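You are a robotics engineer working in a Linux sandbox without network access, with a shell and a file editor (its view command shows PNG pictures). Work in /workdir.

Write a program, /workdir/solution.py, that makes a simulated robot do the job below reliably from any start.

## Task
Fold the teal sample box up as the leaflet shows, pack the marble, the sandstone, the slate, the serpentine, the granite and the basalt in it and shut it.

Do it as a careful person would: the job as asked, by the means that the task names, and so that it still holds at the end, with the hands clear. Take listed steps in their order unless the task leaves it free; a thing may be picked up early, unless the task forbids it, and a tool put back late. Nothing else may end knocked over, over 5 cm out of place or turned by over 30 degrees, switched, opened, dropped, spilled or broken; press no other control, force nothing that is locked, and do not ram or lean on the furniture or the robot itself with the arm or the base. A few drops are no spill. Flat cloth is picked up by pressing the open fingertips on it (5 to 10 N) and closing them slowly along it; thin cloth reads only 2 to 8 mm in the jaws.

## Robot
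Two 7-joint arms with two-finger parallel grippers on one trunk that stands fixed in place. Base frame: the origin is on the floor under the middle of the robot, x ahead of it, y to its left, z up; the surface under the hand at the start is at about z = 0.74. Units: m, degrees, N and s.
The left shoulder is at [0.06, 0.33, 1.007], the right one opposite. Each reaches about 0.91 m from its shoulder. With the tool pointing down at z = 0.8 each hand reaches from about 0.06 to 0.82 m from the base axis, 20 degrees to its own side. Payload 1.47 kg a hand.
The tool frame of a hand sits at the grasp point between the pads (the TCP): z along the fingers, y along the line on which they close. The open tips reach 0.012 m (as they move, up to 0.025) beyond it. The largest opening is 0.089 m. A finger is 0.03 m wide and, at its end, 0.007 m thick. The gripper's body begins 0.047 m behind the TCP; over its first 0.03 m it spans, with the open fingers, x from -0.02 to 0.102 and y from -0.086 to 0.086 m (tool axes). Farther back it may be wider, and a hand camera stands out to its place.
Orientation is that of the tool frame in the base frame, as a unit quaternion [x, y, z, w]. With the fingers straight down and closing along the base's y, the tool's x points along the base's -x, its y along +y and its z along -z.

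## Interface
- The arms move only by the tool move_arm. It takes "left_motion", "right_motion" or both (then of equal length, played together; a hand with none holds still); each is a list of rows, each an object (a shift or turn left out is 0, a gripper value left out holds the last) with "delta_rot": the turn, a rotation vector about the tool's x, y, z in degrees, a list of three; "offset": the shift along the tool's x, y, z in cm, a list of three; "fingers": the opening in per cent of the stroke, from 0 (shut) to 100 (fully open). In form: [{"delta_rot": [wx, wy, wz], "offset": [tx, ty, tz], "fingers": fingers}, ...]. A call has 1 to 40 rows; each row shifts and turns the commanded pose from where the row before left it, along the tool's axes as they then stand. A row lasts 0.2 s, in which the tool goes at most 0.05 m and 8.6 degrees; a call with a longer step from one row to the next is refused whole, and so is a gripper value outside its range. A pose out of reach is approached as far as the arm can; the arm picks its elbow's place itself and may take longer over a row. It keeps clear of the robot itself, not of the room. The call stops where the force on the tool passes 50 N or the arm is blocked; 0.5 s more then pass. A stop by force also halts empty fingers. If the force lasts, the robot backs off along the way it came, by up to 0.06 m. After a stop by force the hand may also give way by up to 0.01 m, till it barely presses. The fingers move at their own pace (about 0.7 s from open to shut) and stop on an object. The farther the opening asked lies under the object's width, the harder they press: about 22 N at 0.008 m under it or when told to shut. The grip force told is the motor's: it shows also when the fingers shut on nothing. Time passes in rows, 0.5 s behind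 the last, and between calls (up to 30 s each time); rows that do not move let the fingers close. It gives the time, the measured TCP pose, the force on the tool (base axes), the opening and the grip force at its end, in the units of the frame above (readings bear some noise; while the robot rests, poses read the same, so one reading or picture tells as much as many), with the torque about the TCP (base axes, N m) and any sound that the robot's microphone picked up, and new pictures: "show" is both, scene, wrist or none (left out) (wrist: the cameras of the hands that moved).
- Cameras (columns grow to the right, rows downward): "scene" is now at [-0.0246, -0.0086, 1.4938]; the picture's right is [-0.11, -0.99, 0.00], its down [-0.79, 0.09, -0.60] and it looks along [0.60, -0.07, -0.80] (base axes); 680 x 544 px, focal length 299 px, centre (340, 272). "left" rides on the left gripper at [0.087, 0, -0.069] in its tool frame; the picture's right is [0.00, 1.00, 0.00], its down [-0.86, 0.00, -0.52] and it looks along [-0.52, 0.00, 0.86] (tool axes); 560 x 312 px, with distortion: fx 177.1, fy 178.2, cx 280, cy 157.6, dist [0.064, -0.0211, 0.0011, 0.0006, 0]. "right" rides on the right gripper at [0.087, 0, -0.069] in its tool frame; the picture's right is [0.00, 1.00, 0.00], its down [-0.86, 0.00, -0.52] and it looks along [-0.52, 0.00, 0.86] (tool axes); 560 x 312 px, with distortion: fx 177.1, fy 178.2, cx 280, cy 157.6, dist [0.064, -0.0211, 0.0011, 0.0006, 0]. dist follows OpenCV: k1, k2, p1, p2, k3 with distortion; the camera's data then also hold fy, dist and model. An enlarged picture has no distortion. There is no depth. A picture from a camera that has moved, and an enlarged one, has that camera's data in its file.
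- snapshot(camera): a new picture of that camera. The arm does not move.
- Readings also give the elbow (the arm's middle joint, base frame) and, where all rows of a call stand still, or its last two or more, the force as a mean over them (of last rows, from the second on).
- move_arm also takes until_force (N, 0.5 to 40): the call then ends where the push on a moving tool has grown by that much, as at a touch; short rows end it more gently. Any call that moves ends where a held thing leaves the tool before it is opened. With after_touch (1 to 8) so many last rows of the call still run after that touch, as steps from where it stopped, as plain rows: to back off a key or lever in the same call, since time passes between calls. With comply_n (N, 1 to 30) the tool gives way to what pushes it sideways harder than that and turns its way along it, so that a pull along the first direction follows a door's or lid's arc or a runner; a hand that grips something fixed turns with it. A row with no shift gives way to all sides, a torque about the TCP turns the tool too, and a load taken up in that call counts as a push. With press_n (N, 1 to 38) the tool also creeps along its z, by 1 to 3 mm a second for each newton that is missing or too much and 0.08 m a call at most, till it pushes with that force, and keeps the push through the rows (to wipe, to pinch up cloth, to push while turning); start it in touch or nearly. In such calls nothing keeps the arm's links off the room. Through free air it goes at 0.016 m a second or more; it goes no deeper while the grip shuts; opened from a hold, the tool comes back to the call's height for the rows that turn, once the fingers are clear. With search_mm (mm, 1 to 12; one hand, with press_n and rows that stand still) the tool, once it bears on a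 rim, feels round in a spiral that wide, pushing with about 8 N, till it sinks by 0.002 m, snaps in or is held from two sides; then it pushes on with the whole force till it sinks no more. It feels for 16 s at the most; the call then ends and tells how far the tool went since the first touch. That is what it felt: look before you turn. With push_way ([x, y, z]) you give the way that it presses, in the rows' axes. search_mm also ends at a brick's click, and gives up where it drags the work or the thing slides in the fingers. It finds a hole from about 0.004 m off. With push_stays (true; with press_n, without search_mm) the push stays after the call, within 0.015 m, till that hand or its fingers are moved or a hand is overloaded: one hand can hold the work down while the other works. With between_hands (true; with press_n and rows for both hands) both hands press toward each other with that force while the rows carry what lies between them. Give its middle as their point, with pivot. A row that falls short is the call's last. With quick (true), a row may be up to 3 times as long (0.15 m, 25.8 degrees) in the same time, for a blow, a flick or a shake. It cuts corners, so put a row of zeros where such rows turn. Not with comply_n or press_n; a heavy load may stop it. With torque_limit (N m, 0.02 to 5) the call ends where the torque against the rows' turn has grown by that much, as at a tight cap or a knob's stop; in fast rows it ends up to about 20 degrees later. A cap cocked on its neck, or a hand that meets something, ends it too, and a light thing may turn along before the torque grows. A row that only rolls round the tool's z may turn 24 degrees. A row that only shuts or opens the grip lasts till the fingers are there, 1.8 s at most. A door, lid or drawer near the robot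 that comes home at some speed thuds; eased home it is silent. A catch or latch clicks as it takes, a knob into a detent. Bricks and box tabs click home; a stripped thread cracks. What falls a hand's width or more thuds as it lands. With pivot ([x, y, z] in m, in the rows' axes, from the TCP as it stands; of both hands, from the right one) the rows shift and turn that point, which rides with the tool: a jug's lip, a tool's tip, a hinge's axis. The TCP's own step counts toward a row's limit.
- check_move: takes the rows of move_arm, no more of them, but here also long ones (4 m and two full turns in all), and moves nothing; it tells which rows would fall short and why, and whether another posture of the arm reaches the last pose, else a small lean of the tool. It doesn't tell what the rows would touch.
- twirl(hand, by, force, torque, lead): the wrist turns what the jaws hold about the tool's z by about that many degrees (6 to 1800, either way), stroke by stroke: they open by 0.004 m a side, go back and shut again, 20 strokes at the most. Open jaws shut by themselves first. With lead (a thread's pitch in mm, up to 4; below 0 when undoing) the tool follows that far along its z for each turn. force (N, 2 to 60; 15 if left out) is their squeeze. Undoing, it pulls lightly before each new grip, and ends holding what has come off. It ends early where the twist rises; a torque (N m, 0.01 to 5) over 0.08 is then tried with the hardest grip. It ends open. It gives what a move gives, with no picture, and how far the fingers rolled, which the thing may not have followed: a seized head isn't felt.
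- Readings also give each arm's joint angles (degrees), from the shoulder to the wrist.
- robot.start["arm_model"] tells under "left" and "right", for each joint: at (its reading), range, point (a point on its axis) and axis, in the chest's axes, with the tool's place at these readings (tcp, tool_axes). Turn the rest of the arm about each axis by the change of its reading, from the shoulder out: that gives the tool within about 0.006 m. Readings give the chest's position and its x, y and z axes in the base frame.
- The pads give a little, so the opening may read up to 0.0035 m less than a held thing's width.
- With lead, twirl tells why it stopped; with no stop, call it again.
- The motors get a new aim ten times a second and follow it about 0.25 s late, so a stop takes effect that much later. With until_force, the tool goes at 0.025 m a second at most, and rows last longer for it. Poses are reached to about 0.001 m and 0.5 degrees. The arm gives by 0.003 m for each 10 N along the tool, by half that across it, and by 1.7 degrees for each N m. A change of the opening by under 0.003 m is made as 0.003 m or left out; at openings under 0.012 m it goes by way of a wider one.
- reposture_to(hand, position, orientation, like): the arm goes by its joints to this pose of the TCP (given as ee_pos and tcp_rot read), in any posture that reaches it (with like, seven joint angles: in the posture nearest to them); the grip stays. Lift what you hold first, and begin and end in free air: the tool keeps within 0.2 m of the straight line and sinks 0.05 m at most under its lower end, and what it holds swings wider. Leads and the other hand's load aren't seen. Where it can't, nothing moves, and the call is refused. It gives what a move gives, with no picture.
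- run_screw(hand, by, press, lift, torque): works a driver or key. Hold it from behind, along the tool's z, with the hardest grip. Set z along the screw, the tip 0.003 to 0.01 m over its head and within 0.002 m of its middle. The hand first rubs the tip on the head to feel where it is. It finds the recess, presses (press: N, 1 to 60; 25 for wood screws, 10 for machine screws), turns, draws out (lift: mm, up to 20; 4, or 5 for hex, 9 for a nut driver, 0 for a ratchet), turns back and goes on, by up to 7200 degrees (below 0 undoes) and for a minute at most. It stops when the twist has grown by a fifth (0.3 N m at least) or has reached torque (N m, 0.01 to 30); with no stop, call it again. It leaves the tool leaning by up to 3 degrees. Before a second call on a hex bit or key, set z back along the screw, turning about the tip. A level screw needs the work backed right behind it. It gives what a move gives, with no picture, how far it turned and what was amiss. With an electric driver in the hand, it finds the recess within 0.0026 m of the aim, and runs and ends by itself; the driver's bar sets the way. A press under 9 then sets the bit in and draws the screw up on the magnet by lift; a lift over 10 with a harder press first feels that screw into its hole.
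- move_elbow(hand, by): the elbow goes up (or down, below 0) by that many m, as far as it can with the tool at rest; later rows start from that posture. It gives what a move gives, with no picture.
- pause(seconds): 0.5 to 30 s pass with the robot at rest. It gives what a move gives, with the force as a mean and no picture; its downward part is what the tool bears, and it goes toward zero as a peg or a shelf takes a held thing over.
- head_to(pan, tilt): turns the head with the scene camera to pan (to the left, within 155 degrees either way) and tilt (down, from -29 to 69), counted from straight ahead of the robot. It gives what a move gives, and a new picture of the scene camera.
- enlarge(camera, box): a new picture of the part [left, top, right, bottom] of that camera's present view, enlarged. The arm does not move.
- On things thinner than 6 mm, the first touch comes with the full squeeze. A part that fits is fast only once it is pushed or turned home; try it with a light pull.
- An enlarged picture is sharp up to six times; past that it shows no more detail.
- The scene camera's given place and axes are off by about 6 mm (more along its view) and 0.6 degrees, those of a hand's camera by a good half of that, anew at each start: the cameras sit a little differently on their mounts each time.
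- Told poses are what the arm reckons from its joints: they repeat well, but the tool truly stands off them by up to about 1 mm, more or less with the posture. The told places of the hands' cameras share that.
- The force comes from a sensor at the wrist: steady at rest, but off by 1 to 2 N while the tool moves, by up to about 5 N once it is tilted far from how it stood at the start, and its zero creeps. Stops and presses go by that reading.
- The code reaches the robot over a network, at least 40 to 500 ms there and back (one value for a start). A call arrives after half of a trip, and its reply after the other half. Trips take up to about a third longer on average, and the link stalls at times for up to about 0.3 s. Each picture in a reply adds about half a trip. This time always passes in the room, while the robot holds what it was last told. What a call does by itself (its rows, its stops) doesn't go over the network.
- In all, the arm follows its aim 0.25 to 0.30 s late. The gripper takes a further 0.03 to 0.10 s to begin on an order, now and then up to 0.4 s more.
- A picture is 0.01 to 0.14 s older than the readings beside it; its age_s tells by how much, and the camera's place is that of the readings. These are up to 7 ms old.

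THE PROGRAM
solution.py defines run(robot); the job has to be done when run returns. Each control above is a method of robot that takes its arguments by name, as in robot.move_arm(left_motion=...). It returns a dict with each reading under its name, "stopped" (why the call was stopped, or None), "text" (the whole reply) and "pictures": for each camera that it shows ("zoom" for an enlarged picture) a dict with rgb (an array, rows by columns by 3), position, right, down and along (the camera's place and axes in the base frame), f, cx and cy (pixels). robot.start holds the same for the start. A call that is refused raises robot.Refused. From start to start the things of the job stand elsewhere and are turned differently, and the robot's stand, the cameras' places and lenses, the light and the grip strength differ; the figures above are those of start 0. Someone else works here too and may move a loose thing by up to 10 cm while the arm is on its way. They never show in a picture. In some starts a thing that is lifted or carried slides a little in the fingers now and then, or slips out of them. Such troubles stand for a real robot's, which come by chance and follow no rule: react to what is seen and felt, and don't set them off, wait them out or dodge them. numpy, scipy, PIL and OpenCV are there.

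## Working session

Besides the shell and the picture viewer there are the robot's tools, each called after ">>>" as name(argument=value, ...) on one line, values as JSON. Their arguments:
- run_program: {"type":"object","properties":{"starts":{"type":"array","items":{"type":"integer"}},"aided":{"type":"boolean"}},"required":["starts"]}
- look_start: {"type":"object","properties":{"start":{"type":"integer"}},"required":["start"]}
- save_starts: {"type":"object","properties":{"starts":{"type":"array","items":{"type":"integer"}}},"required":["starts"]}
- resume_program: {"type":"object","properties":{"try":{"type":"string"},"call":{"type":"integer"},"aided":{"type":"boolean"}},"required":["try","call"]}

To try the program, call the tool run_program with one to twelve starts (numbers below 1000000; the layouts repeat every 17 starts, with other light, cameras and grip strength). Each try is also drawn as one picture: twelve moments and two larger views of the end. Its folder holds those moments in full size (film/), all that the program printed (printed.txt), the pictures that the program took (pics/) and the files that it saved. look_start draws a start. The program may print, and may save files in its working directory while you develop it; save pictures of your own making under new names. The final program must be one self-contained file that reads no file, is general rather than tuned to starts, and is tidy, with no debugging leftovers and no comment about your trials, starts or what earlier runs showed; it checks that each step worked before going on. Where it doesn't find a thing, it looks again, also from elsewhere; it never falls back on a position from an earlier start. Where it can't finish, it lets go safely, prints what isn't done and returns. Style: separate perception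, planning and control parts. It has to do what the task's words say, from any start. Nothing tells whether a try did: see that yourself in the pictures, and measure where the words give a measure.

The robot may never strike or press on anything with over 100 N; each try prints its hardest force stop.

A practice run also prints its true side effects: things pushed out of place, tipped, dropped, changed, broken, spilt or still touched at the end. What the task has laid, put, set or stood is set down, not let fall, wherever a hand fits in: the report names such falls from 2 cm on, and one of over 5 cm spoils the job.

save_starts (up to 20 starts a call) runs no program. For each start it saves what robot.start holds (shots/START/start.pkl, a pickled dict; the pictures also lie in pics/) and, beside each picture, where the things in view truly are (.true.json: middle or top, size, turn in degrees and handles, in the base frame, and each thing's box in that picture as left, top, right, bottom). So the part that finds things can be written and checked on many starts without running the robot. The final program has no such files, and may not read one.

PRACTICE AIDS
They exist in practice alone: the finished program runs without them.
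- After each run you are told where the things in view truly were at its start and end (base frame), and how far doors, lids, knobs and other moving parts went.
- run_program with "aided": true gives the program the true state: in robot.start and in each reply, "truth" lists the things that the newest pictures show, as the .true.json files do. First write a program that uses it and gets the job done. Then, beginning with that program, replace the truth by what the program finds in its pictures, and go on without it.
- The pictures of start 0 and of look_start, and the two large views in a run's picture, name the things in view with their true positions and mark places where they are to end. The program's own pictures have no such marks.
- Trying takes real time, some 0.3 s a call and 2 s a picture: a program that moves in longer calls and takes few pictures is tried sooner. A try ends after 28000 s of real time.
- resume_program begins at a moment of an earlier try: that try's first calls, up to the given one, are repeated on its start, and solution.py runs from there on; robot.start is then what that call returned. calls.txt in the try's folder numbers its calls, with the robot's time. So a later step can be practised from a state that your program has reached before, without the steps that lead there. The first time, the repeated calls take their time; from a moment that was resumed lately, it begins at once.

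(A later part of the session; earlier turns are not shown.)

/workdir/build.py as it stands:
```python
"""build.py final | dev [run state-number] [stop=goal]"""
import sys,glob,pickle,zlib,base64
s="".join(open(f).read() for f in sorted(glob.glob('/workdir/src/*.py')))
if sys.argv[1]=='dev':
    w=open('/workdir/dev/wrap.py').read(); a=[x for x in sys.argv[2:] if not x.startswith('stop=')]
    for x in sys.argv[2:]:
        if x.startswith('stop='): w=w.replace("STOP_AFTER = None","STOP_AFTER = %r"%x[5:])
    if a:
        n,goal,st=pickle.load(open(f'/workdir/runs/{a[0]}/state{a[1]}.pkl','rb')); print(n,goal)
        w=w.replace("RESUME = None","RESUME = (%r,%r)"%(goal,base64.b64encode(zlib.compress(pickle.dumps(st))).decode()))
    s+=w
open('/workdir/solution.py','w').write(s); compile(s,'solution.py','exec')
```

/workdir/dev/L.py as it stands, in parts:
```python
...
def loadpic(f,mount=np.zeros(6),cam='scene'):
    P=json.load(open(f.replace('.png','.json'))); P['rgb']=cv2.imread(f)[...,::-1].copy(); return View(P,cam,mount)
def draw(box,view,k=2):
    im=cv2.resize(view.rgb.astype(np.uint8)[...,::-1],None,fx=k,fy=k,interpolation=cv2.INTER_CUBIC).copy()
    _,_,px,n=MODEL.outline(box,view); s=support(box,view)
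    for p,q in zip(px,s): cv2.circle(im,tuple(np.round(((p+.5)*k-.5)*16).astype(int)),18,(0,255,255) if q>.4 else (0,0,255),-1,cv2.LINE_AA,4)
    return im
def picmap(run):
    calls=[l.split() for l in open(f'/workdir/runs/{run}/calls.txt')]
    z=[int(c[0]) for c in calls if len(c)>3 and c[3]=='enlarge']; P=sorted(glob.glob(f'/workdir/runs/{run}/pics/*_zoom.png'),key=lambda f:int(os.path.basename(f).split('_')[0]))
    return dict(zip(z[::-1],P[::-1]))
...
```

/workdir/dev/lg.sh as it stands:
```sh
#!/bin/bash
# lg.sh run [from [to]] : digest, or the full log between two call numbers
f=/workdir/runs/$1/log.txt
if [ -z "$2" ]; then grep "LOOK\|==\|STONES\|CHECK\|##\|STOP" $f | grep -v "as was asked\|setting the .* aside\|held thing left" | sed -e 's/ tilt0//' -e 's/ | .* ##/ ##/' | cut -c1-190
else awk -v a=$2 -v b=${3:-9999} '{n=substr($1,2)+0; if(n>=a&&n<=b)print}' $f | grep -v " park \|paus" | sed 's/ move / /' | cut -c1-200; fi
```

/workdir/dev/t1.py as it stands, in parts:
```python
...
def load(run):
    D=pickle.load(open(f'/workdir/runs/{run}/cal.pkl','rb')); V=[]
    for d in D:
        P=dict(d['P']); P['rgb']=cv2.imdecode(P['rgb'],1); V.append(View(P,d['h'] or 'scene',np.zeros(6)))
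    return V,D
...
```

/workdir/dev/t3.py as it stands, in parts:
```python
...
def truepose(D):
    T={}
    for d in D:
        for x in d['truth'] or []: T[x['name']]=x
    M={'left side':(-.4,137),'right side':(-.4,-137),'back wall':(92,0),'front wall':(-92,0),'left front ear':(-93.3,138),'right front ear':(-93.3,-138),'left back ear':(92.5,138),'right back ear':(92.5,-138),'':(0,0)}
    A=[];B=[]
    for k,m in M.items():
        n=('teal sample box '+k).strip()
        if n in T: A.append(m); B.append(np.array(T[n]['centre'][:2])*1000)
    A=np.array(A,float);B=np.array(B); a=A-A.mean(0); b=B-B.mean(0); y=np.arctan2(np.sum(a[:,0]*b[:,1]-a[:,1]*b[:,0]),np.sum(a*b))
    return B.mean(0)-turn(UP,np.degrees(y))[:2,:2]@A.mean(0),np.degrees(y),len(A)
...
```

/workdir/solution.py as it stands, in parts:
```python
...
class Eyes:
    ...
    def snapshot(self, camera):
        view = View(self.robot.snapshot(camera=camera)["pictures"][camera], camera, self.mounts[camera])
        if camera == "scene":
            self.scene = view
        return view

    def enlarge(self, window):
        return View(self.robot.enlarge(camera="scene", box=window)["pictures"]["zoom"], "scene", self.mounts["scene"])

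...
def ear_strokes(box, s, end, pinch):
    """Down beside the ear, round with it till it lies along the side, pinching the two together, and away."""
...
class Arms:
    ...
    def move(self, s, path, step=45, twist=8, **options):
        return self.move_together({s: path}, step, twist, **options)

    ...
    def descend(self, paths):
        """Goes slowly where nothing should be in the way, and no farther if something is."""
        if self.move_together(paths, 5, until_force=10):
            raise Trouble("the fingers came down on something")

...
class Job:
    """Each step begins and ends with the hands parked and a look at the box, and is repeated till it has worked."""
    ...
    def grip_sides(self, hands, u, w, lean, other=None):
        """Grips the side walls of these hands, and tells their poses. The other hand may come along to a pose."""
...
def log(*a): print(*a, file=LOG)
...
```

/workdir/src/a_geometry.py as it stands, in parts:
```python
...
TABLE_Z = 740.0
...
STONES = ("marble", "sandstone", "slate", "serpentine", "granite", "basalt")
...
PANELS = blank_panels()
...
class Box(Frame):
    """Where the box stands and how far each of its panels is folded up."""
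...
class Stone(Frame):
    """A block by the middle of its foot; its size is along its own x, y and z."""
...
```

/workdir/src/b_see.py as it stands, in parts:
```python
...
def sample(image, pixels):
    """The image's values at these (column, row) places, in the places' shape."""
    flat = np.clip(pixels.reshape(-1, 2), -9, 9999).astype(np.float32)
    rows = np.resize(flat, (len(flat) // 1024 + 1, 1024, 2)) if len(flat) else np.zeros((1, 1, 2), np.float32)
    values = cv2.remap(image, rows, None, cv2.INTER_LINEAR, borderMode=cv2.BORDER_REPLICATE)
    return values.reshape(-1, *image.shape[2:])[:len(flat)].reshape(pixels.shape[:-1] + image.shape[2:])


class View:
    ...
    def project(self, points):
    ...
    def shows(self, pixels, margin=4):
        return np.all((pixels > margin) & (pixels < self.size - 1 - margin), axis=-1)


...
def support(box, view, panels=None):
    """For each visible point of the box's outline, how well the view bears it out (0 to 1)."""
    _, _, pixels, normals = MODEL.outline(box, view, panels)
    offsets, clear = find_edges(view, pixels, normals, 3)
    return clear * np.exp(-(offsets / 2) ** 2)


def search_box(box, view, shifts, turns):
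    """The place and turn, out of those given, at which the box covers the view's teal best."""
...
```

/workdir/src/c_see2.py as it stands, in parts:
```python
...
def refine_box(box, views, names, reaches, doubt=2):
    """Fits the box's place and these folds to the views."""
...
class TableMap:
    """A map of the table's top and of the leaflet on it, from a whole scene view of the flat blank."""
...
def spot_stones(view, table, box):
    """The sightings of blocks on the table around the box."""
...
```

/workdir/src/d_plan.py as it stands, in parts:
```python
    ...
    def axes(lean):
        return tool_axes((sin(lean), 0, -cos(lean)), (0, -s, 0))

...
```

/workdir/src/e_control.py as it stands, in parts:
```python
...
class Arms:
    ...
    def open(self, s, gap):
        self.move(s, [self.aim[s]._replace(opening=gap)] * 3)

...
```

View /workdir/v/m.png

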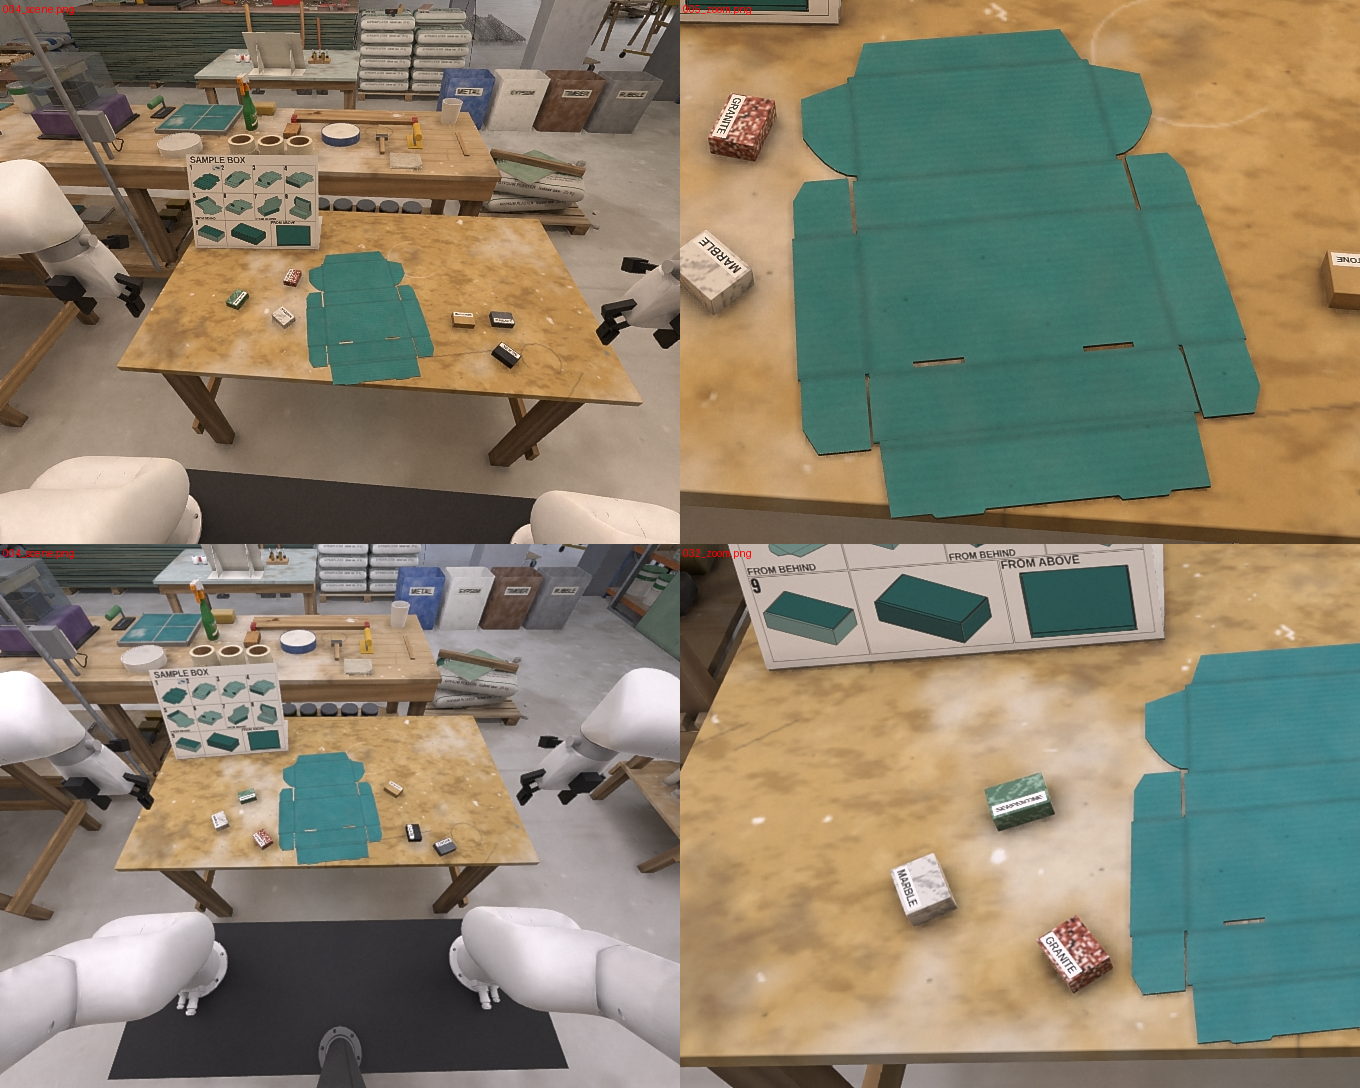

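```bash
cd /workdir && cat > dev/t7.py <<'E'
exec(open('/workdir/dev/L.py').read())
sc=loadpic('runs/056_start3/pics/004_scene.png'); z=loadpic('runs/056_start3/pics/005_zoom.png')
g=search_box(Box((530, 0, TABLE_Z), 0), sc, np.arange(-270, 271, 10.0), np.arange(-60, 61, 4.0)); print(g.origin,g.yaw)
f=refine_box(g,[z],[],(10,6,3)); print(f.origin,f.yaw,np.mean(support(f,z)))
f=refine_box(f,[z],list(PANELS)[1:],(8,5,3,2)); print(f.origin,f.yaw,np.mean(support(f,z)))
print(z.rgb[300,300],z.teal[300,300],z.tealness[300,300],z.rgb[300,30],z.tealness[300,30])
cv2.imwrite('v/a.png',draw(f,z,1.5))
E
python3 dev/t7.py
```

```text
[550. -20. 740.] 12.0
[546.61 -19.81 740.  ] 10.512372714146885 0.4112725444213792
[548.1  -19.77 740.  ] 10.450473894116747 0.632508747757868
[ 63. 115. 104.] 1.0 58.226658 [128. 102.  78.] -11.167839
```

View /workdir/v/a.png

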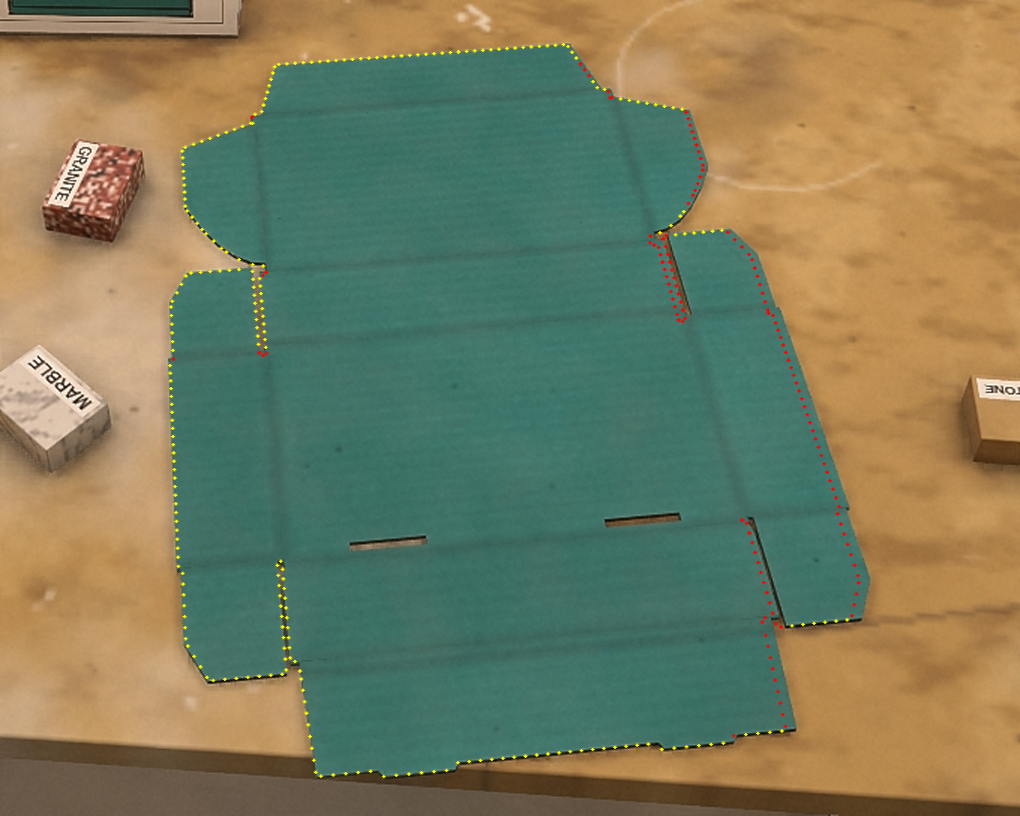

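```bash
cd /workdir && dev/lg.sh 056_start10 298 330; echo; for r in 2 13 12; do grep -m1 LOOK runs/05[56]_start$r/log.txt | cut -c1-60; done; echo; dev/lg.sh 056_start10 96 113; echo; dev/lg.sh 056_start16 77 93
```

```text
[298] LOOK (457.7,-1.3,739.2,-3.2) sup0.96 err[ 0.7 -0.3] -0.2 tilt0 fw=90 wt=84 iw=93 bw=37 ls=90 lfe=91 lbe=93 rs=89 rfe=95 rbe=93
[300] STONES serp[ 1.7 -0.3]-1 gran[ 1. -0.]-3 basa[ 1.  -0.7]0
[300] == packing the serpentine (369s)
[301] approach | l13 [228.7 205.5  46.4] F[ 0.2 -0.2 -0.6] g56.0
[302] CHECK serp[ 1. -0.]-0 [228.2 205.4   0. ]
[303] transfer | l9 [228.5 205.6   7.7] F[ 0.1 -0.1  0. ] g56.0
[304] open | l3 [228.6 205.6   5.7] F[ 0.7 -0.2  0.5] g40.0
[305] transfer | l2 [228.  205.4  35.6] F[-0.3 -0.3 -1.2] g40.0
[306] transfer | l6 [218.4 385.4  36.1] F[ 0.2 -0.1 -1.1] g40.0
[307] transfer | l2 [218.5 384.9  13.9] F[ 0.2 -0.3 -1.1] g40.0
[308] transfer | l6 [218.7 385.    5.6] F[ 0.5  0.4 -0.3] g40.0 STOP stopped in row 6 (left hand): the force on the tool changed by as much as was asked; the commanded pose now li
[309] open | l3 [218.7 384.9   4.9] F[ 0.4 -0.2  0. ] g43.2
[310] transfer | l3 [218.1 384.9  30.3] F[ 0.  -0.3 -0.3] g43.2
[311] transfer | l2 [218.5 384.9  59.3] F[ 0.5 -0.3  0.1] g56.5
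[312] CHECK serp[1.3 1.3]-1 [219.5 385.5   0. ]
[316] LOOK (457.7,-1.4,739.2,-3.2) sup0.96 err[ 0.7 -0.4] -0.2 tilt0 fw=90 wt=84 iw=93 bw=37 ls=90 lfe=91 lbe=93 rs=89 rfe=95 rbe=93
[318] STONES serp[ 1.3 -0. ]-1 gran[ 1. -0.]-3 basa[ 0.7 -1. ]0
[319] approach | l12 [220.  384.6  47.8] F[ 0.2  0.  -0.4] g71.2
[320] CHECK serp[0.7 0.3]-0 [218.9 384.5   0. ]
[321] transfer | l9 [218.7 384.7   9.7] F[ 1.  -0.1 -0.3] g71.2
[322] open | l3 [218.5 384.4   6.2] F[ 0.2 -0.7  0.2] g54.8
[323] transfer | l4 [218.3 384.7  69.4] F[-0.1 -0.2 -1.4] g54.8
[324] transfer | l14 [-22.8  60.9  70.4] F[ 0.4 -0.5 -1.2] g54.8
[325] transfer | l4 [-22.3  60.4  17.1] F[ 0.1 -0.2 -0.9] g54.8
[326] transfer | l6 [-22.1  60.7   9.4] F[ 0.3 -0.1  0. ] g54.8 STOP stopped in row 6 (left hand): the force on the tool changed by as much as was asked; the commanded pose now li
[327] open | l3 [-23.2  60.6  10.3] F[ 0.3 -0.3  0. ] g58.5
[328] transfer | l3 [-22.8  61.   34.7] F[ 0.4  0.2 -0.2] g58.5
[329] transfer | l2 [-23.5  61.   64. ] F[ 0.3 -0.5 -0.1] g71.2
[330] CHECK serp[-0.2  0.5]-0 [-22.4  61.7   3. ]

[25] LOOK (506.1,28.1,738.1,5.5) sup0.98 err[-0.9  0.1] 0.5 
[25] LOOK (515.3,57.4,739.1,5.5) sup0.99 err[ 0.3 -0.6] -0.5
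[25] LOOK (587.4,66.5,739.7,-25.4) sup0.98 err[0.4 0.5] -0.4

[96] STONES marb[2.  0.7]0 sand[-0.7 -1.7]-0 slat[-0.3 -1. ]0 serp[ 1.7 -0.3]-1 gran[ 1. -0.]-3 basa[ 1.  -0.7]0
[96] == folding the right front ear (123s)
[97] approach | l11 [  0.1 115.4  69.3] F[ 0.1 -0.4  0. ] g44.5 | r11 [-109.4 -153.    70.1] F[-0.2  0.3  0.3] g0.0
[99] grip_sides | l10 [ -0.2 115.9  21.7] F[ 0.3 -0.1  0. ] g44.5
[100] grip_sides | l4 [ -0.  111.4  22.1] F[-0.2  0.2  1.7] g2.7
[101] fold_ear | r10 [-108.7 -153.8   23.8] F[0.1 0.6 0.1] g0.0
[102] fold_ear | r33 [ -47.9 -102.2   10.5] F[-16.  -10.9  14. ] g31.2
[103] fold_ear | r5 [ -37.8 -104.1   11.1] F[-14.2  -6.1  13.6] g18.0
[105] fold_ear | r15 [-89.3 -98.   84.4] F[-0.1  0.6  0. ] g56.5
[106] let_go | l3 [  3.4 112.2  25.1] F[ 0.2 -0.1  0.2] g18.0
[113] LOOK (582.3,-6.5,739.2,-2.5) sup0.90 err[ 1.3 -0.5] -0.5 tilt1 ls=85 lfe=94 lbe=-13 rs=82 rfe=34

[77] STONES marb[ 2. -0.]0 sand[-0.7 -1.7]1 slat[-0.3 -1.4]-0 serp[ 2.3 -0.7]-1 gran[1.7 1. ]-2 basa[-0.  -1.3]-0
[77] == folding the left front ear (96s)
[78] approach | l10 [-109.4  153.3   70.1] F[0.2 0.3 0.3] g0.0 | r10 [  -0.6 -115.4   69.8] F[-0.1 -0.  -0.5] g44.0
[80] grip_sides | r10 [  -0.5 -116.    21.8] F[ 0.1  0.1 -0.4] g44.0
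[81] grip_sides | r4 [   0.1 -111.    22.5] F[-0.6 -0.7  3.7] g2.8
[82] fold_ear | l10 [-109.1  153.6   24.2] F[0.2 0.1 0.2] g0.0
[83] fold_ear | l33 [-49.4 103.   10.3] F[-16.4  13.5  17.2] g32.1
[84] fold_ear | l5 [-38.1 105.6  10.9] F[-11.7   8.4  12.7] g17.6
[86] fold_ear | l15 [-89.8  97.4  85. ] F[0.2 0.2 0.1] g56.0
[87] let_go | r3 [   1.9 -112.4   22.9] F[ 0.3 -0.2 -0.3] g18.1
```

```bash
cd /workdir && for r in runs/05[456]_*; do echo $r $(grep -m1 LOOK $r/log.txt | cut -d' ' -f3) $(grep CHECK $r/log.txt | sed -e 's/.*CHECK //' | awk 'NR%2==0' | sed -e 's/.*\] *-\?[0-9]* \[/[/' | tr -d '\n' | tr -s ' ' | cut -c1-170); done; dev/lg.sh 056_start11 27 60 | cut -c1-150
```

```text
runs/054_start8 (585.9,40.5,738.9,25.6) [25.8 61.4 3. ][ 24.6 -59.2 3. ][-23.3 -60.9 3. ][-23.3 62.6 3. ][-19.3 0.9 3. ][30.2 -0.6 3. ]
runs/055_start1 (527.5,155.6,739.1,-17.5) [26.5 62.9 3. ][ 26.8 -62.9 3. ][-22.1 -61.8 3. ][-23.1 61.3 3. ][-22.1 -0.1 3. ][28.3 -0.2 3. ]
runs/055_start12 (587.4,66.5,739.7,-25.4) [26.6 61.3 3. ][ 25.3 -60.2 3. ][-22.2 -58.1 3. ][-23.6 61.5 3. ][-20.8 -0.1 3. ][32.6 0.9 3. ]
runs/055_start4 (520.1,126.4,738.8,25.6) [25.2 63.2 3. ][ 26.5 -59.8 3. ][-23.2 -60.6 3. ][-22.7 59.4 3. ][-19. 0.7 3. ][28.5 3.6 3. ]
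runs/055_start6 (498.3,55.3,738.8,-21.7) [ 147.4 -283. 0. ][25.6 63. 3. ][ 25.9 -62.5 3. ][-22.3 -62.9 3. ][-21.5 62.7 3. ][-20. 0.7 3. ][28.1 -1.4 3. ]
runs/056_start10 (573.0,-6.1,739.2,-2.8) [25.9 62.3 3. ][ 26.4 -62.3 3. ][-21.3 -62.3 3. ][219.5 385.5 0. ][-22.4 61.7 3. ][-18.7 1. 3. ][28. -0.7 3. ]
runs/056_start11 (543.9,-64.4,739.4,-28.7) [25.9 60.5 3. ][ 25.9 -63. 3. ][-23.5 -60.1 3. ][-22.2 59.5 3. ][-19.5 -1.8 3. ][31. 1.1 3. ]
runs/056_start13 (515.3,57.4,739.1,5.5)
runs/056_start14 (481.1,-45.5,740.6,9.1) [26.6 60.5 3. ][ 25.9 -61.3 3. ][-21.1 -61.7 3. ][-21.6 61.4 3. ][-18.6 0.6 3. ][30.1 0.8 3. ]
runs/056_start15 (576.0,-6.9,737.0,-25.9) [27.9 62.5 3. ][ 25.3 -63.5 3. ][-23.3 -61.9 3. ][-21.8 62.3 3. ][-19.1 1. 3. ][29.3 -3.2 3. ]
runs/056_start16 (442.7,-10.5,739.2,0.1) [27.3 62.7 3. ][ 26.3 -63. 3. ][-21. -61.7 3. ][-22.3 61.7 3. ][-18.3 1. 3. ][31.7 -0.7 3. ]
runs/056_start17 (528.1,-87.7,741.6,6.5) [27.2 62.9 3. ][ 26.6 -61.7 3. ][-22.6 -60.1 3. ][-23.3 61. 3. ][-18.8 -1. 3. ][27.7 0.8 3. ]
runs/056_start2 (506.1,28.1,738.1,5.5)
runs/056_start3
runs/056_start5 (576.6,-31.2,740.7,4.9) [27.1 61.9 3. ][ 27.2 -63.4 3. ][-22.7 -60.7 3. ][-22.3 61.6 3. ][-18.3 -0.1 3. ][26.9 -0.5 3. ]
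runs/056_start7 (478.1,-9.3,741.0,22.6) [26.1 63.1 3. ]
runs/056_start9 (499.2,32.3,740.3,-14.3) [ 215.9 -282.8 0. ][28.5 62. 3. ][ 27. -62.1 3. ][-22.4 -60.5 3. ][-23. 59.6 3. ][-19.8 -0.9 3. ][27.3 -0.1 3. ]
[27] STONES marb[ 1.  -0.3]-1 sand[ 0.3 -1. ]-2 slat[ 0.7 -1. ]0 serp[0.3 1.3]0 gran[ 0.3 -0.4]-1 basa[ 0.6 -0.4]-0
[27] == folding the right side (30s)
[28] approach | l16 [-0.1 44.6 59.5] F[-0.4  0.3  0. ] g0.0 | r16 [  -0.6 -182.8   60.6] F[-0.1  0.3  0.4] g0.0
[30] fold_side | l11 [-0.1 46.   9.1] F[-0.3  0.3 -0.4] g0.0 | r11 [  -0.1 -183.6   10.4] F[0.  0.1 0.4] g0.0
[31] bear | l8 [ 3.6 45.6  5.6] F[-7.5  0.6 21.8] g0.0
[32] fold_side | l7 [ 3.6 45.6  5.6] F[-1.8 -0.4 21.5] g0.0
[33] fold_side | r2 [   0.5 -183.3    5.5] F[0.1 0.3 0.3] g0.0
[34] fold_side | r5 [  -0.4 -183.1   -0.1] F[-0.   0.1  0.6] g0.0 STOP stopped in row 5 (right hand): the force on the tool changed by as much as was 
[35] lift_edge | r2 [   0.2 -180.3   -0.1] F[ 0.  -0.9  1.9] g0.0
[36] bear | r7 [   0.4 -177.1    0. ] F[ -1.  -10.6   6.6] g0.0
[37] lift_edge | r16 [  -0.4 -167.4   27.2] F[ 0.1 -9.4  1.5] g0.0
[38] lift_edge | r5 [   0.3 -183.3   28. ] F[0.2 0.5 0.2] g0.0
[39] fold_side | r25 [   1.2 -128.3   39.1] F[ 0.8 -2.4  1. ] g0.0
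[40] fold_side | r13 [  0.7 -91.7  25.8] F[-3.8 -9.1 12.5] g0.0
[42] fold_side | r11 [   0.5 -155.1   42.4] F[-0.1  0.5  0. ] g0.0
[43] rise | l3 [-1.1 46.6 83.3] F[-0.1  0.4 -0.2] g0.0
[50] LOOK (547.3,-63.2,739.4,-28.9) sup0.88 err[ 0.3 -0.2] 0.1 tilt0 rs=81/86 rfe=-0/-13 rbe=0/-13
[52] STONES marb[ 1.  -0.3]-1 sand[ 0.7 -1.3]1 slat[ 0.7 -1. ]0 serp[0.3 1.3]0 gran[ 0.3 -0.3]-1 basa[ 0.6 -0.4]-0
[53] approach | l16 [ 1.  46.  61.5] F[-0.   0.4 -0.1] g0.0 | r16 [  -0.2 -183.1   60.8] F[-0.   0.7  0.2] g0.0
[55] fold_side | l11 [ 0.6 46.1 10.1] F[-0.   0.2  0.5] g0.0 | r11 [   0.  -183.     9.7] F[-0.2  0.4  0.4] g0.0
[56] bear | l8 [ 3.3 45.9  5.6] F[-8.8  0.8 22.3] g0.0
[57] fold_side | l7 [ 3.3 46.   5.7] F[-0.2 -0.3 20.6] g0.0
[58] fold_side | r2 [  -0.7 -183.2    5.2] F[-0.1  0.3  0.7] g0.0
[59] fold_side | r5 [  -0.4 -183.1    0. ] F[-0.   0.4  0.3] g0.0 STOP stopped in row 5 (right hand): the force on the tool changed by as much as was 
[60] fold_side | r21 [  -0.1 -128.3   38.3] F[ 0.2 -0.1  0.3] g0.0
```

```bash
cd /workdir && python3 build.py dev 056_start10 96 "stop=folding the right front ear" && cat >> solution.py <<'E'
def fold_ear(self, attempt, s, end):
    if attempt: raise Stop
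    down, sweep, squeeze, away = ear_strokes(self.box, s, end, 18 - 2 * attempt)
    self.grip_sides([-s], 0, 22, 0, {s: down[0]})
    self.arms.descend({s: down[1:]})
    spy=self.arms.robot
    for k in range(len(sweep)):
        self.arms.move(s, [sweep[k]], 5)
        if k>=2:
            spy.snapshot(camera="right"); T=dict(spy.truth); spy.enlarge(camera="scene", box=self.eyes.window); T.update(spy.truth)
            log("T",k,*[(n,T.get(n,{}).get("now")) for n in ("right side","right front ear","front wall")], T["teal sample box"]["centre"], T["teal sample box"]["tilt"])
    raise Stop
Job.fold_ear=fold_ear
E
```

```text
96 folding the right front ear
```

>>> resume_program(try="056_start10", call=96, aided=true)

```text
start 10: the program ran to its end; ended at 243 s after 53 calls; force stops 0; side effects: samplebox right side is still touched; samplebox right front ear is still touched; samplebox left side is still touched; picture: runs/057_start10/film.png
truly, at the start (base frame, m): teal sample box middle [0.573, -0.006, 0.741], turned -93.0 degrees; marble middle [0.453, 0.228, 0.75], turned 84.0 degrees; teal sample box inside top [0.575, -0.006, 0.743], turned -93.0 degrees; sandstone middle [0.628, -0.248, 0.75], turned -113.0 degrees; slate middle [0.462, -0.376, 0.75], turned -156.0 degrees; serpentine middle [0.696, 0.191, 0.75], turned 54.0 degrees; granite middle [0.621, 0.291, 0.75], turned -174.0 degrees; basalt middle [0.503, -0.243, 0.75], turned 60.0 degrees; teal sample box left front ear middle [0.487, 0.135, 0.741], turned to -0.0 degrees (shut 90.0, open 0.0); teal sample box right front ear middle [0.474, -0.138, 0.741], turned to -0.0 degrees (shut 90.0, open 0.0); teal sample box left side middle [0.579, 0.131, 0.741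], turned to 0.0 degrees (shut 90.0, open 0.0); teal sample box right side middle [0.567, -0.143, 0.741], turned to 0.0 degrees (shut 90.0, open 0.0); teal sample box wall top middle [0.452, 0.0, 0.741], turned to -0.0 degrees (shut 90.0, open 0.0); teal sample box front wall middle [0.481, -0.001, 0.741], turned to -0.0 degrees (shut 90.0, open 0.0); teal sample box inner wall middle [0.424, 0.001, 0.741], turned to -0.0 degrees (shut 90.0, open 0.0); teal sample box left back ear middle [0.671, 0.127, 0.741], turned to 0.0 degrees (shut 90.0, open 0.0)
truly, at the end (base frame, m): teal sample box middle [0.577, -0.006, 0.743], turned -93.0 degrees; marble middle [0.453, 0.228, 0.75], turned 84.0 degrees; teal sample box inside top [0.579, -0.006, 0.744], turned -93.0 degrees; sandstone middle [0.628, -0.248, 0.75], turned -113.0 degrees; slate middle [0.462, -0.376, 0.75], turned -156.0 degrees; serpentine middle [0.696, 0.191, 0.75], turned 54.0 degrees; granite middle [0.621, 0.291, 0.75], turned -174.0 degrees; basalt middle [0.503, -0.243, 0.75], turned 60.0 degrees; teal sample box right front ear middle [0.533, -0.1, 0.771], turned to 143.2 degrees (shut 90.0, open 0.0); teal sample box left side middle [0.582, 0.105, 0.767], turned to 90.9 degrees (shut 90.0, open 0.0); teal sample box right side middle [0.572, -0.119, 0.77], turned to 85.4 degrees (shut 90.0, open 0.0); teal sample box left front ear middle [0.518, 0.079, 0.767], turned to 91.4 degrees (shut 90.0, open 0.0); teal sample box left back ear middle [0.673, 0.107, 0.767], turned to -11.9 degrees (shut 90.0, open 0.0); teal sample box front wall middle [0.485, -0.002, 0.743], turned to 0.0 degrees (shut 90.0, open 0.0); teal sample box wall top middle [0.456, -0.001, 0.743], turned to 0.9 degrees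 (shut 90.0, open 0.0); teal sample box right back ear middle [0.662, -0.13, 0.769], turned to -12.4 degrees (shut 90.0, open 0.0)
truly, parts that move: teal sample box left front ear turns from 90 (shut) to 0 (open) degrees: -0 at the start, -27.6 to 159.9 on the way, 91.4 at the end; teal sample box right front ear turns from 90 (shut) to 0 (open) degrees: -0 at the start, -27.9 to 143.2 on the way, 143.2 at the end; teal sample box left side turns from 90 (shut) to 0 (open) degrees: 0 at the start, 0 to 146.2 on the way, 90.9 at the end; teal sample box right side turns from 90 (shut) to 0 (open) degrees: 0 at the start, 0 to 146.8 on the way, 85.4 at the end; teal sample box wall top turns from 90 (shut) to 0 (open) degrees: -0 at the start, -0 to 0.9 on the way, 0.9 at the end; teal sample box front wall turns from 90 (shut) to 0 (open) degrees: -0 at the start, -0.3 to 0.1 on the way, 0 at the end; teal sample box inner wall turns from 90 (shut) to 0 (open) degrees: -0 at the start, -0 to 0.1 on the way, 0.1 at the end; teal sample box left back ear turns from 90 (shut) to 0 (open) degrees: 0 at the start, -27.5 to 0.1 on the way, -11.9 at the end
stopped [53] LOOK (577.7,-6.7,739.2,-2.8) sup0.90 err[ 0.7 -0.7] 0.2 tilt1 ls=84/91 lfe=92 lbe=-13 rs=85 rfe=3/143 rbe=-1/-12
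```

```bash
cd /workdir && grep -A100 "descend\|grip_sides" runs/057_start10/log.txt | tail -32 | sed -e "s/'right side'/rs/; s/'right front ear'/ear/; s/'front wall'/fw/; s/move fold_ear//" | cut -c1-110 | paste - - | cut -c1-170; ls runs/057_start10/pics | grep png | tail -4
```

```text
[8] move grip_sides | l4 [ -0.2 111.5  22.5] F[ 0.8 -0.4  0.4] g2.7	[9]  | r10 [-108.8 -153.3   23.7] F[-0.2  0.1  0.2] g0.0
[10]  | r3 [-108.9 -143.6   21.8] F[0.1 0.3 0.1] g0.0	[11]  | r3 [-109.4 -139.3    7.8] F[0.2 0.3 0. ] g0.0
[12]  | r3 [-116.  -126.6    9. ] F[ 0.9 -0.3  2.9] g0.0	T 2 (rs, 88.8) (ear, 1.2) (fw, 0.0) [0.577, -0.006, 0.742] 0
[15]  | r1 [-117.5 -123.1    7.9] F[-0.4 -0.   0.2] g10.0	T 3 (rs, 94.1) (ear, 9.5) (fw, 0.0) [0.577, -0.006, 0.741] 0
[18]  | r1 [-115.  -119.4    8.1] F[-1.  -0.2  1. ] g16.8	T 4 (rs, 95.2) (ear, 18.2) (fw, 0.0) [0.577, -0.006, 0.741] 0
[21]  | r1 [-113.3 -115.9    8.4] F[-1.5 -2.6  2.7] g25.3	T 5 (rs, 94.6) (ear, 26.9) (fw, -0.3) [0.577, -0.005, 0.742] 0
[24]  | r1 [-111.6 -111.     8.5] F[-3.1 -3.1  2.9] g32.8	T 6 (rs, 93.5) (ear, 36.9) (fw, -0.3) [0.577, -0.005, 0.742] 0
[27]  | r2 [-108.7 -107.2    7.7] F[-1.1 -0.1  0.3] g40.8	T 7 (rs, 90.8) (ear, 48.6) (fw, 0.0) [0.577, -0.007, 0.741] 0
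[30]  | r2 [-103.7 -104.3    7.7] F[-0.7 -0.1  0.5] g47.5	T 8 (rs, 89.3) (ear, 57.4) (fw, 0.0) [0.578, -0.006, 0.742] 0
[33]  | r2 [ -96.6 -102.7    8. ] F[-0.8 -0.1 -0.1] g50.5	T 9 (rs, 88.6) (ear, 67.5) (fw, 0.0) [0.578, -0.006, 0.741] 0
[36]  | r2 [ -89.3 -101.1    7.1] F[-0.7  0.5  0.4] g53.5	T 10 (rs, 88.0) (ear, 77.3) (fw, 0.0) [0.578, -0.006, 0.742] 0
[39]  | r2 [ -81.1 -101.     7.5] F[-0.8  0.5  0.2] g53.5	T 11 (rs, 86.2) (ear, 86.9) (fw, 0.0) [0.578, -0.006, 0.742] 0
[42]  | r3 [-70.6 -97.9   7.7] F[-0.7  0.2  0.3] g56.5	T 12 (rs, 85.1) (ear, 100.9) (fw, 0.0) [0.578, -0.006, 0.742] 0
[45]  | r3 [-58.8 -98.9   7.3] F[-0.6  0.2 -0.1] g52.5	T 13 (rs, 82.8) (ear, 116.6) (fw, 0.0) [0.578, -0.006, 0.742] 0
[48]  | r2 [-49.9 -97.5   7.4] F[-1.3 -0.1 -0.1] g41.5	T 14 (rs, 82.4) (ear, 129.1) (fw, 0.0) [0.578, -0.006, 0.742] 0
[51]  | r2 [-43.4 -99.    7.8] F[-0.1  0.3 -0.3] g32.0	T 15 (rs, 85.4) (ear, 143.1) (fw, 0.0) [0.577, -0.006, 0.743] 1
174_right.png
175_zoom.png
177_right.png
178_zoom.png
```

```bash
cd /workdir && for r in runs/05[456]_*; do z=$(grep -m1 LOOK $r/log.txt | cut -d, -f3); echo -n "$r $z: "; grep "fold_side.*as was" $r/log.txt | sed -e 's/.*| [lr][0-9]* \[\([^]]*\)\].*/\1/' | awk -v z=$z '{printf "%.1f ", z+$3}'; echo; done; cat dev/t1.py | head -30; ls shots 2>/dev/null | tr '\n' ' '
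```

```text
runs/054_start8 738.9: 739.5 739.3 
runs/055_start1 739.1: 739.2 740.4 
runs/055_start12 739.7: 739.4 739.6 
runs/055_start4 738.8: 739.8 740.2 
runs/055_start6 738.8: 739.3 739.2 
runs/056_start10 739.2: 739.8 739.8 
runs/056_start11 739.4: 739.3 739.4 739.4 
runs/056_start13 739.1: 739.8 739.5 
runs/056_start14 740.6: 739.8 739.6 
runs/056_start15 737.0: 739.5 739.4 739.1 
runs/056_start16 739.2: 739.7 739.7 
runs/056_start17 741.6: 739.8 739.7 
runs/056_start2 738.1: 739.4 738.7 
runs/056_start3 : 
runs/056_start5 740.7: 739.9 739.6 
runs/056_start7 741.0: 739.3 739.9 
runs/056_start9 740.3: 739.5 739.1 
import pickle,time,sys,json
exec(open('/workdir/src/a_geometry.py').read()); exec(open('/workdir/src/b_see.py').read()); exec(open('/workdir/src/c_see2.py').read())
np.set_printoptions(precision=2,suppress=True,linewidth=200)
def load(run):
    D=pickle.load(open(f'/workdir/runs/{run}/cal.pkl','rb')); V=[]
    for d in D:
        P=dict(d['P']); P['rgb']=cv2.imdecode(P['rgb'],1); V.append(View(P,d['h'] or 'scene',np.zeros(6)))
    return V,D
def loadpic(f,mount=np.zeros(6),cam='scene'):
    P=json.load(open(f.replace('.png','.json'))); P['rgb']=cv2.imread(f)[...,::-1].copy(); return View(P,cam,mount)
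def draw(box,view,k=2):
    im=cv2.resize(view.rgb.astype(np.uint8)[...,::-1],None,fx=k,fy=k,interpolation=cv2.INTER_CUBIC).copy()
    _,_,px,n=MODEL.outline(box,view); s=support(box,view)
    for p,q in zip(px,s): cv2.circle(im,tuple(np.round(((p+.5)*k-.5)*16).astype(int)),18,(0,255,255) if q>.4 else (0,0,255),-1,cv2.LINE_AA,4)
    return im
if __name__=="__main__":
  for run in sys.argv[1:]:
    V,D=load(run); t=time.time()
    b=Box([520,0,740],0); b=search_box(b,V[0],np.arange(-200,201,10.),np.arange(-40,41,4.)); print(b.origin,b.yaw,time.time()-t)
    b,_=adjust(lambda v:b.but([v[0],v[1],740],v[2]),[*b.origin[:2],b.yaw],[30,30,5],[V[1]],(14,8,4,2)); print(b.origin,b.yaw,time.time()-t)
    b,m=calibrate(b,[V[1]]+V[4:],dict(scene=0,left=0,right=0)); print(b.origin,b.yaw,m,time.time()-t)
    T={x['name']:x for x in D[0]['truth']}['teal sample box']; print('truth',T['centre'],T['yaw']+90)
    print([round(float(support(b,v).mean()),2) for v in [V[1]]+V[4:]])
    cv2.imwrite('/workdir/v/a.png',draw(b,V[1]))
0 1 10 11 12 13 14 15 16 2 3 4 5 6 7 8 9 
```

```bash
cd /workdir && cat > dev/moves.py <<'E'
import sys,glob,pickle,numpy as np,re
for d in sorted(glob.glob(f'/workdir/runs/{sys.argv[1]}*')):
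    S=[pickle.load(open(f,'rb')) for f in sorted(glob.glob(d+'/state*.pkl'),key=lambda f:int(re.search(r'state(\d+)',f).group(1)))]
    o=[]
    for (n0,g0,a),(n1,g1,b) in zip(S,S[1:]):
        for k in b['loose']:
            if k in a['loose'] and np.linalg.norm(a['loose'][k][0]-b['loose'][k][0])>6: o.append(f"{n0}:{g0[-14:]}:{k}{np.round(b['loose'][k][0]-a['loose'][k][0])[:2]}")
        m=np.linalg.norm(a['box'][0]-b['box'][0])
        if m>10 and 'reach' not in g0 and 'straight' not in g0: o.append(f"{n0}:{g0[-14:]}:box{m:.0f}")
    print(d[14:],*o)
E
python3 dev/moves.py 05
```

```text
050_start0
051_start0 184:he slate aside:slate[ -0. -80.]
052_start0
053_start0 40:he slate aside:slate[ -0. -80.]
054_start8
055_start1
055_start12 96:ight front ear:slate[ -6. -11.]
055_start4
055_start6 216:he slate aside:slate[-19. -60.]
056_start10
056_start11
056_start13
056_start14
056_start15
056_start16
056_start17
056_start2
056_start3
056_start5
056_start7
056_start9 213:he slate aside:slate[ -0. -81.]
057_start10
```

```bash
cd /workdir && cat > dev/t8.py <<'E'
exec(open('/workdir/dev/L.py').read())
import re
def getstate(run,n=None):
    fs=sorted(glob.glob(f'/workdir/runs/{run}/state*.pkl'),key=lambda f:int(re.search(r'state(\d+)',f).group(1)))
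    n,goal,st=pickle.load(open(fs[0] if n is None else f'/workdir/runs/{run}/state{n}.pkl','rb'))
    t=TableMap.__new__(TableMap); t.__dict__.update(st['table']); t.cells=np.indices(TableMap.SHAPE).transpose(1, 2, 0) * TableMap.CELL + TableMap.CORNER
    return n,st,t
if __name__=='__main__':
  for run in sorted(os.path.basename(d) for d in glob.glob('/workdir/runs/05[456]_*')):
    if not glob.glob(f'/workdir/runs/{run}/state*'): continue
    n,st,t=getstate(run); pm=picmap(run); S=[]
    for k in sorted(pm):
        if 25<k<=n: S+=spot_stones(loadpic(pm[k],st['mounts']['scene']),t,Box(*st['box']))
    T={x['name']:x for x in json.load(open(glob.glob(f'/workdir/shots/{int(run.split("start")[1])%17}/pics/*scene.true.json')[0]))['things']} if 0 else None
    print(run,st['white'],len(S))
    if run.endswith('start2'):
        for s in S: print('  ',s.stone.origin,round(s.score,2),s.colour-np.median([o.paper for o in S],axis=0),s.paper)
E
python3 dev/t8.py; ls shots/2/pics; head -c 600 shots/2/pics/*scene*.true.json
```

```text
054_start8 [5.53 5.53 5.49] 6
055_start1 [5.53 5.48 5.42] 6
055_start12 [5.5  5.51 5.46] 6
055_start4 [5.49 5.49 5.46] 6
055_start6 [5.56 5.56 5.56] 21
056_start10 [5.47 5.47 5.45] 6
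056_start11 [5.42 5.39 5.3 ] 6
056_start13 [5.56 5.56 5.55] 6
056_start14 [5.56 5.53 5.47] 6
056_start15 [5.55 5.56 5.52] 6
056_start16 [5.56 5.52 5.45] 6
056_start17 [5.56 5.56 5.55] 6
056_start2 None 31
   [405.33 228.32 738.14] 0.68 [-0.35 -0.69 -0.76] [5.56 5.53 5.54]
   [573.99 303.99 738.14] 0.63 [-0.72 -0.5  -0.63] [5.55 5.54 5.54]
   [470.32 363.33 738.14] 0.43 [-0.23 -0.27 -0.32] [5.46 5.42 5.42]
   [ 421.66 -239.01  738.14] 0.79 [-1.31 -1.31 -1.26] [5.55 5.53 5.54]
   [ 371.32 -324.68  738.14] 0.71 [-0.78 -0.78 -0.73] [5.55 5.53 5.54]
   [ 597.99 -197.68  738.14] 0.64 [-0.22 -0.4  -0.73] [5.56 5.53 5.53]
   [1013.99   19.33  738.14] 0.42 [-2.28 -2.1  -1.85] [4.45 4.46 4.52]
   [1012.99  -68.34  738.14] 0.42 [-2.19 -2.01 -1.74] [4.49 4.5  4.55]
   [1009.99  122.32  738.14] 0.41 [-2.41 -2.1  -2.59] [4.44 4.44 4.48]
   [ 597.99 -197.68  738.14] 0.63 [-0.22 -0.4  -0.73] [5.56 5.54 5.54]
   [573.99 303.99 738.14] 0.63 [-0.72 -0.5  -0.63] [5.55 5.53 5.54]
   [1012.33  -68.01  738.14] 0.42 [-2.26 -2.07 -1.8 ] [4.49 4.49 4.55]
   [1013.99   19.66  738.14] 0.43 [-2.27 -2.11 -1.88] [4.46 4.46 4.52]
   [1013.33  122.66  738.14] 0.4 [-2.31 -2.04 -2.49] [4.46 4.46 4.52]
   [1006.66  192.32  738.14] 0.45 [-1.79 -1.73 -2.07] [4.25 4.2  4.11]
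   [469.99 363.66 738.14] 0.45 [-0.21 -0.25 -0.3 ] [5.47 5.42 5.42]
   [405.66 228.32 738.14] 0.68 [-0.35 -0.69 -0.77] [5.56 5.53 5.53]
   [573.99 303.99 738.14] 0.63 [-0.72 -0.5  -0.63] [5.55 5.54 5.54]
   [470.32 363.33 738.14] 0.44 [-0.22 -0.26 -0.31] [5.47 5.42 5.42]
   [ 421.66 -238.68  738.14] 0.79 [-1.31 -1.31 -1.26] [5.55 5.54 5.55]
   [ 371.32 -324.68  738.14] 0.71 [-0.79 -0.78 -0.73] [5.55 5.53 5.54]
   [ 598.32 -197.34  738.14] 0.65 [-0.21 -0.4  -0.73] [5.56 5.54 5.53]
   [405.33 228.32 738.14] 0.68 [-0.35 -0.69 -0.77] [5.56 5.53 5.54]
   [572.66 305.66 738.14] 0.56 [-0.72 -0.51 -0.63] [5.55 5.54 5.55]
   [ 421.66 -239.01  738.14] 0.79 [-1.31 -1.31 -1.26] [5.55 5.53 5.54]
   [ 597.99 -197.68  738.14] 0.63 [-0.21 -0.4  -0.73] [5.56 5.54 5.54]
   [ 421.66 -239.01  738.14] 0.79 [-1.31 -1.31 -1.26] [5.55 5.53 5.54]
   [ 598.32 -197.68  738.14] 0.64 [-0.21 -0.4  -0.73] [5.56 5.54 5.54]
   [405.66 228.32 738.14] 0.68 [-0.35 -0.69 -0.77] [5.56 5.52 5.53]
   [573.99 304.   738.14] 0.63 [-0.72 -0.5  -0.63] [5.55 5.53 5.54]
   [469.99 363.66 738.14] 0.44 [-0.21 -0.26 -0.3 ] [5.47 5.42 5.42]
056_start5 [5.56 5.56 5.56] 6
056_start7 [5.54 5.53 5.49] 6
056_start9 [5.56 5.56 5.53] 6
000_left.json
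000_left.png
000_left.true.json
000_right.json
000_right.png
000_right.true.json
000_scene.json
000_scene.png
000_scene.true.json
{"time_s": 0.0, "things": [{"name": "teal sample box", "centre": [0.507, 0.028, 0.741], "size": [0.223, 0.133, 0.003], "yaw": -85.0, "tilt": 0, "foot_top_z": [0.74, 0.743], "box": [294, 251, 365, 290]}, {"name": "marble", "centre": [0.475, 0.372, 0.75], "size": [0.055, 0.04, 0.02], "yaw": -152.0, "tilt": 0, "foot_top_z": [0.74, 0.76], "box": [211, 267, 230, 288]}, {"name": "teal sample box inside", "top": [0.508, 0.028, 0.743], "size": [0.196, 0.096], "yaw": -85.0}, {"name": "sandstone", "centre": [0.598, -0.197, 0.75], "size": [0.055, 0.04, 0.02], "yaw": 48.0, "tilt": 0, "foot_top_z": [0.74, 
```

```bash
cd /workdir && cat > dev/stoneset.py <<'E'
exec(open('/workdir/dev/t8.py').read().split("if __name__")[0])
def truth(run):
    L=int(run.split('start')[1])%17
    return {x['name']:x for x in json.load(open(glob.glob(f'/workdir/shots/{L}/pics/*scene.true.json')[0]))['things']}
def stoneviews(run):
    n,st,t=getstate(run); pm=picmap(run)
    return st,t,[loadpic(pm[k],st['mounts']['scene']) for k in sorted(pm) if 25<k<=n+0]
def rect(view,stone,k=3,m=6):
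    g=np.mgrid[-20-m:20+m:1/k,-27.5-m:27.5+m:1/k]; P=np.dstack([g[1],-g[0],np.full(g[0].shape,20.)])
    return sample(view.rgb,view.project(stone.origin+P@stone.axes.T))
RUNS=[r for r in sorted(os.path.basename(d) for d in glob.glob('/workdir/runs/05[456]_*')) if glob.glob(f'/workdir/runs/{r}/state*')]
if __name__=='__main__':
    rows=[]
    for run in ['056_start2','056_start11','055_start6','056_start13','056_start5']:
        st,t,V=stoneviews(run); T=truth(run); row=[]
        for name in STONES:
            s=Stone([*(np.array(T[name]['centre'][:2])*1000),740],T[name]['yaw'])
            v=[v for v in V if v.shows(v.project(s.origin),30)][0]; row.append(rect(v,s))
        rows.append(np.hstack(row))
    cv2.imwrite('v/a.png',np.vstack(rows)[...,::-1])
E
python3 dev/stoneset.py
```

```text
[ WARN:0@0.716] global loadsave.cpp:1063 imwrite_ Unsupported depth image for selected encoder is fallbacked to CV_8U.
```

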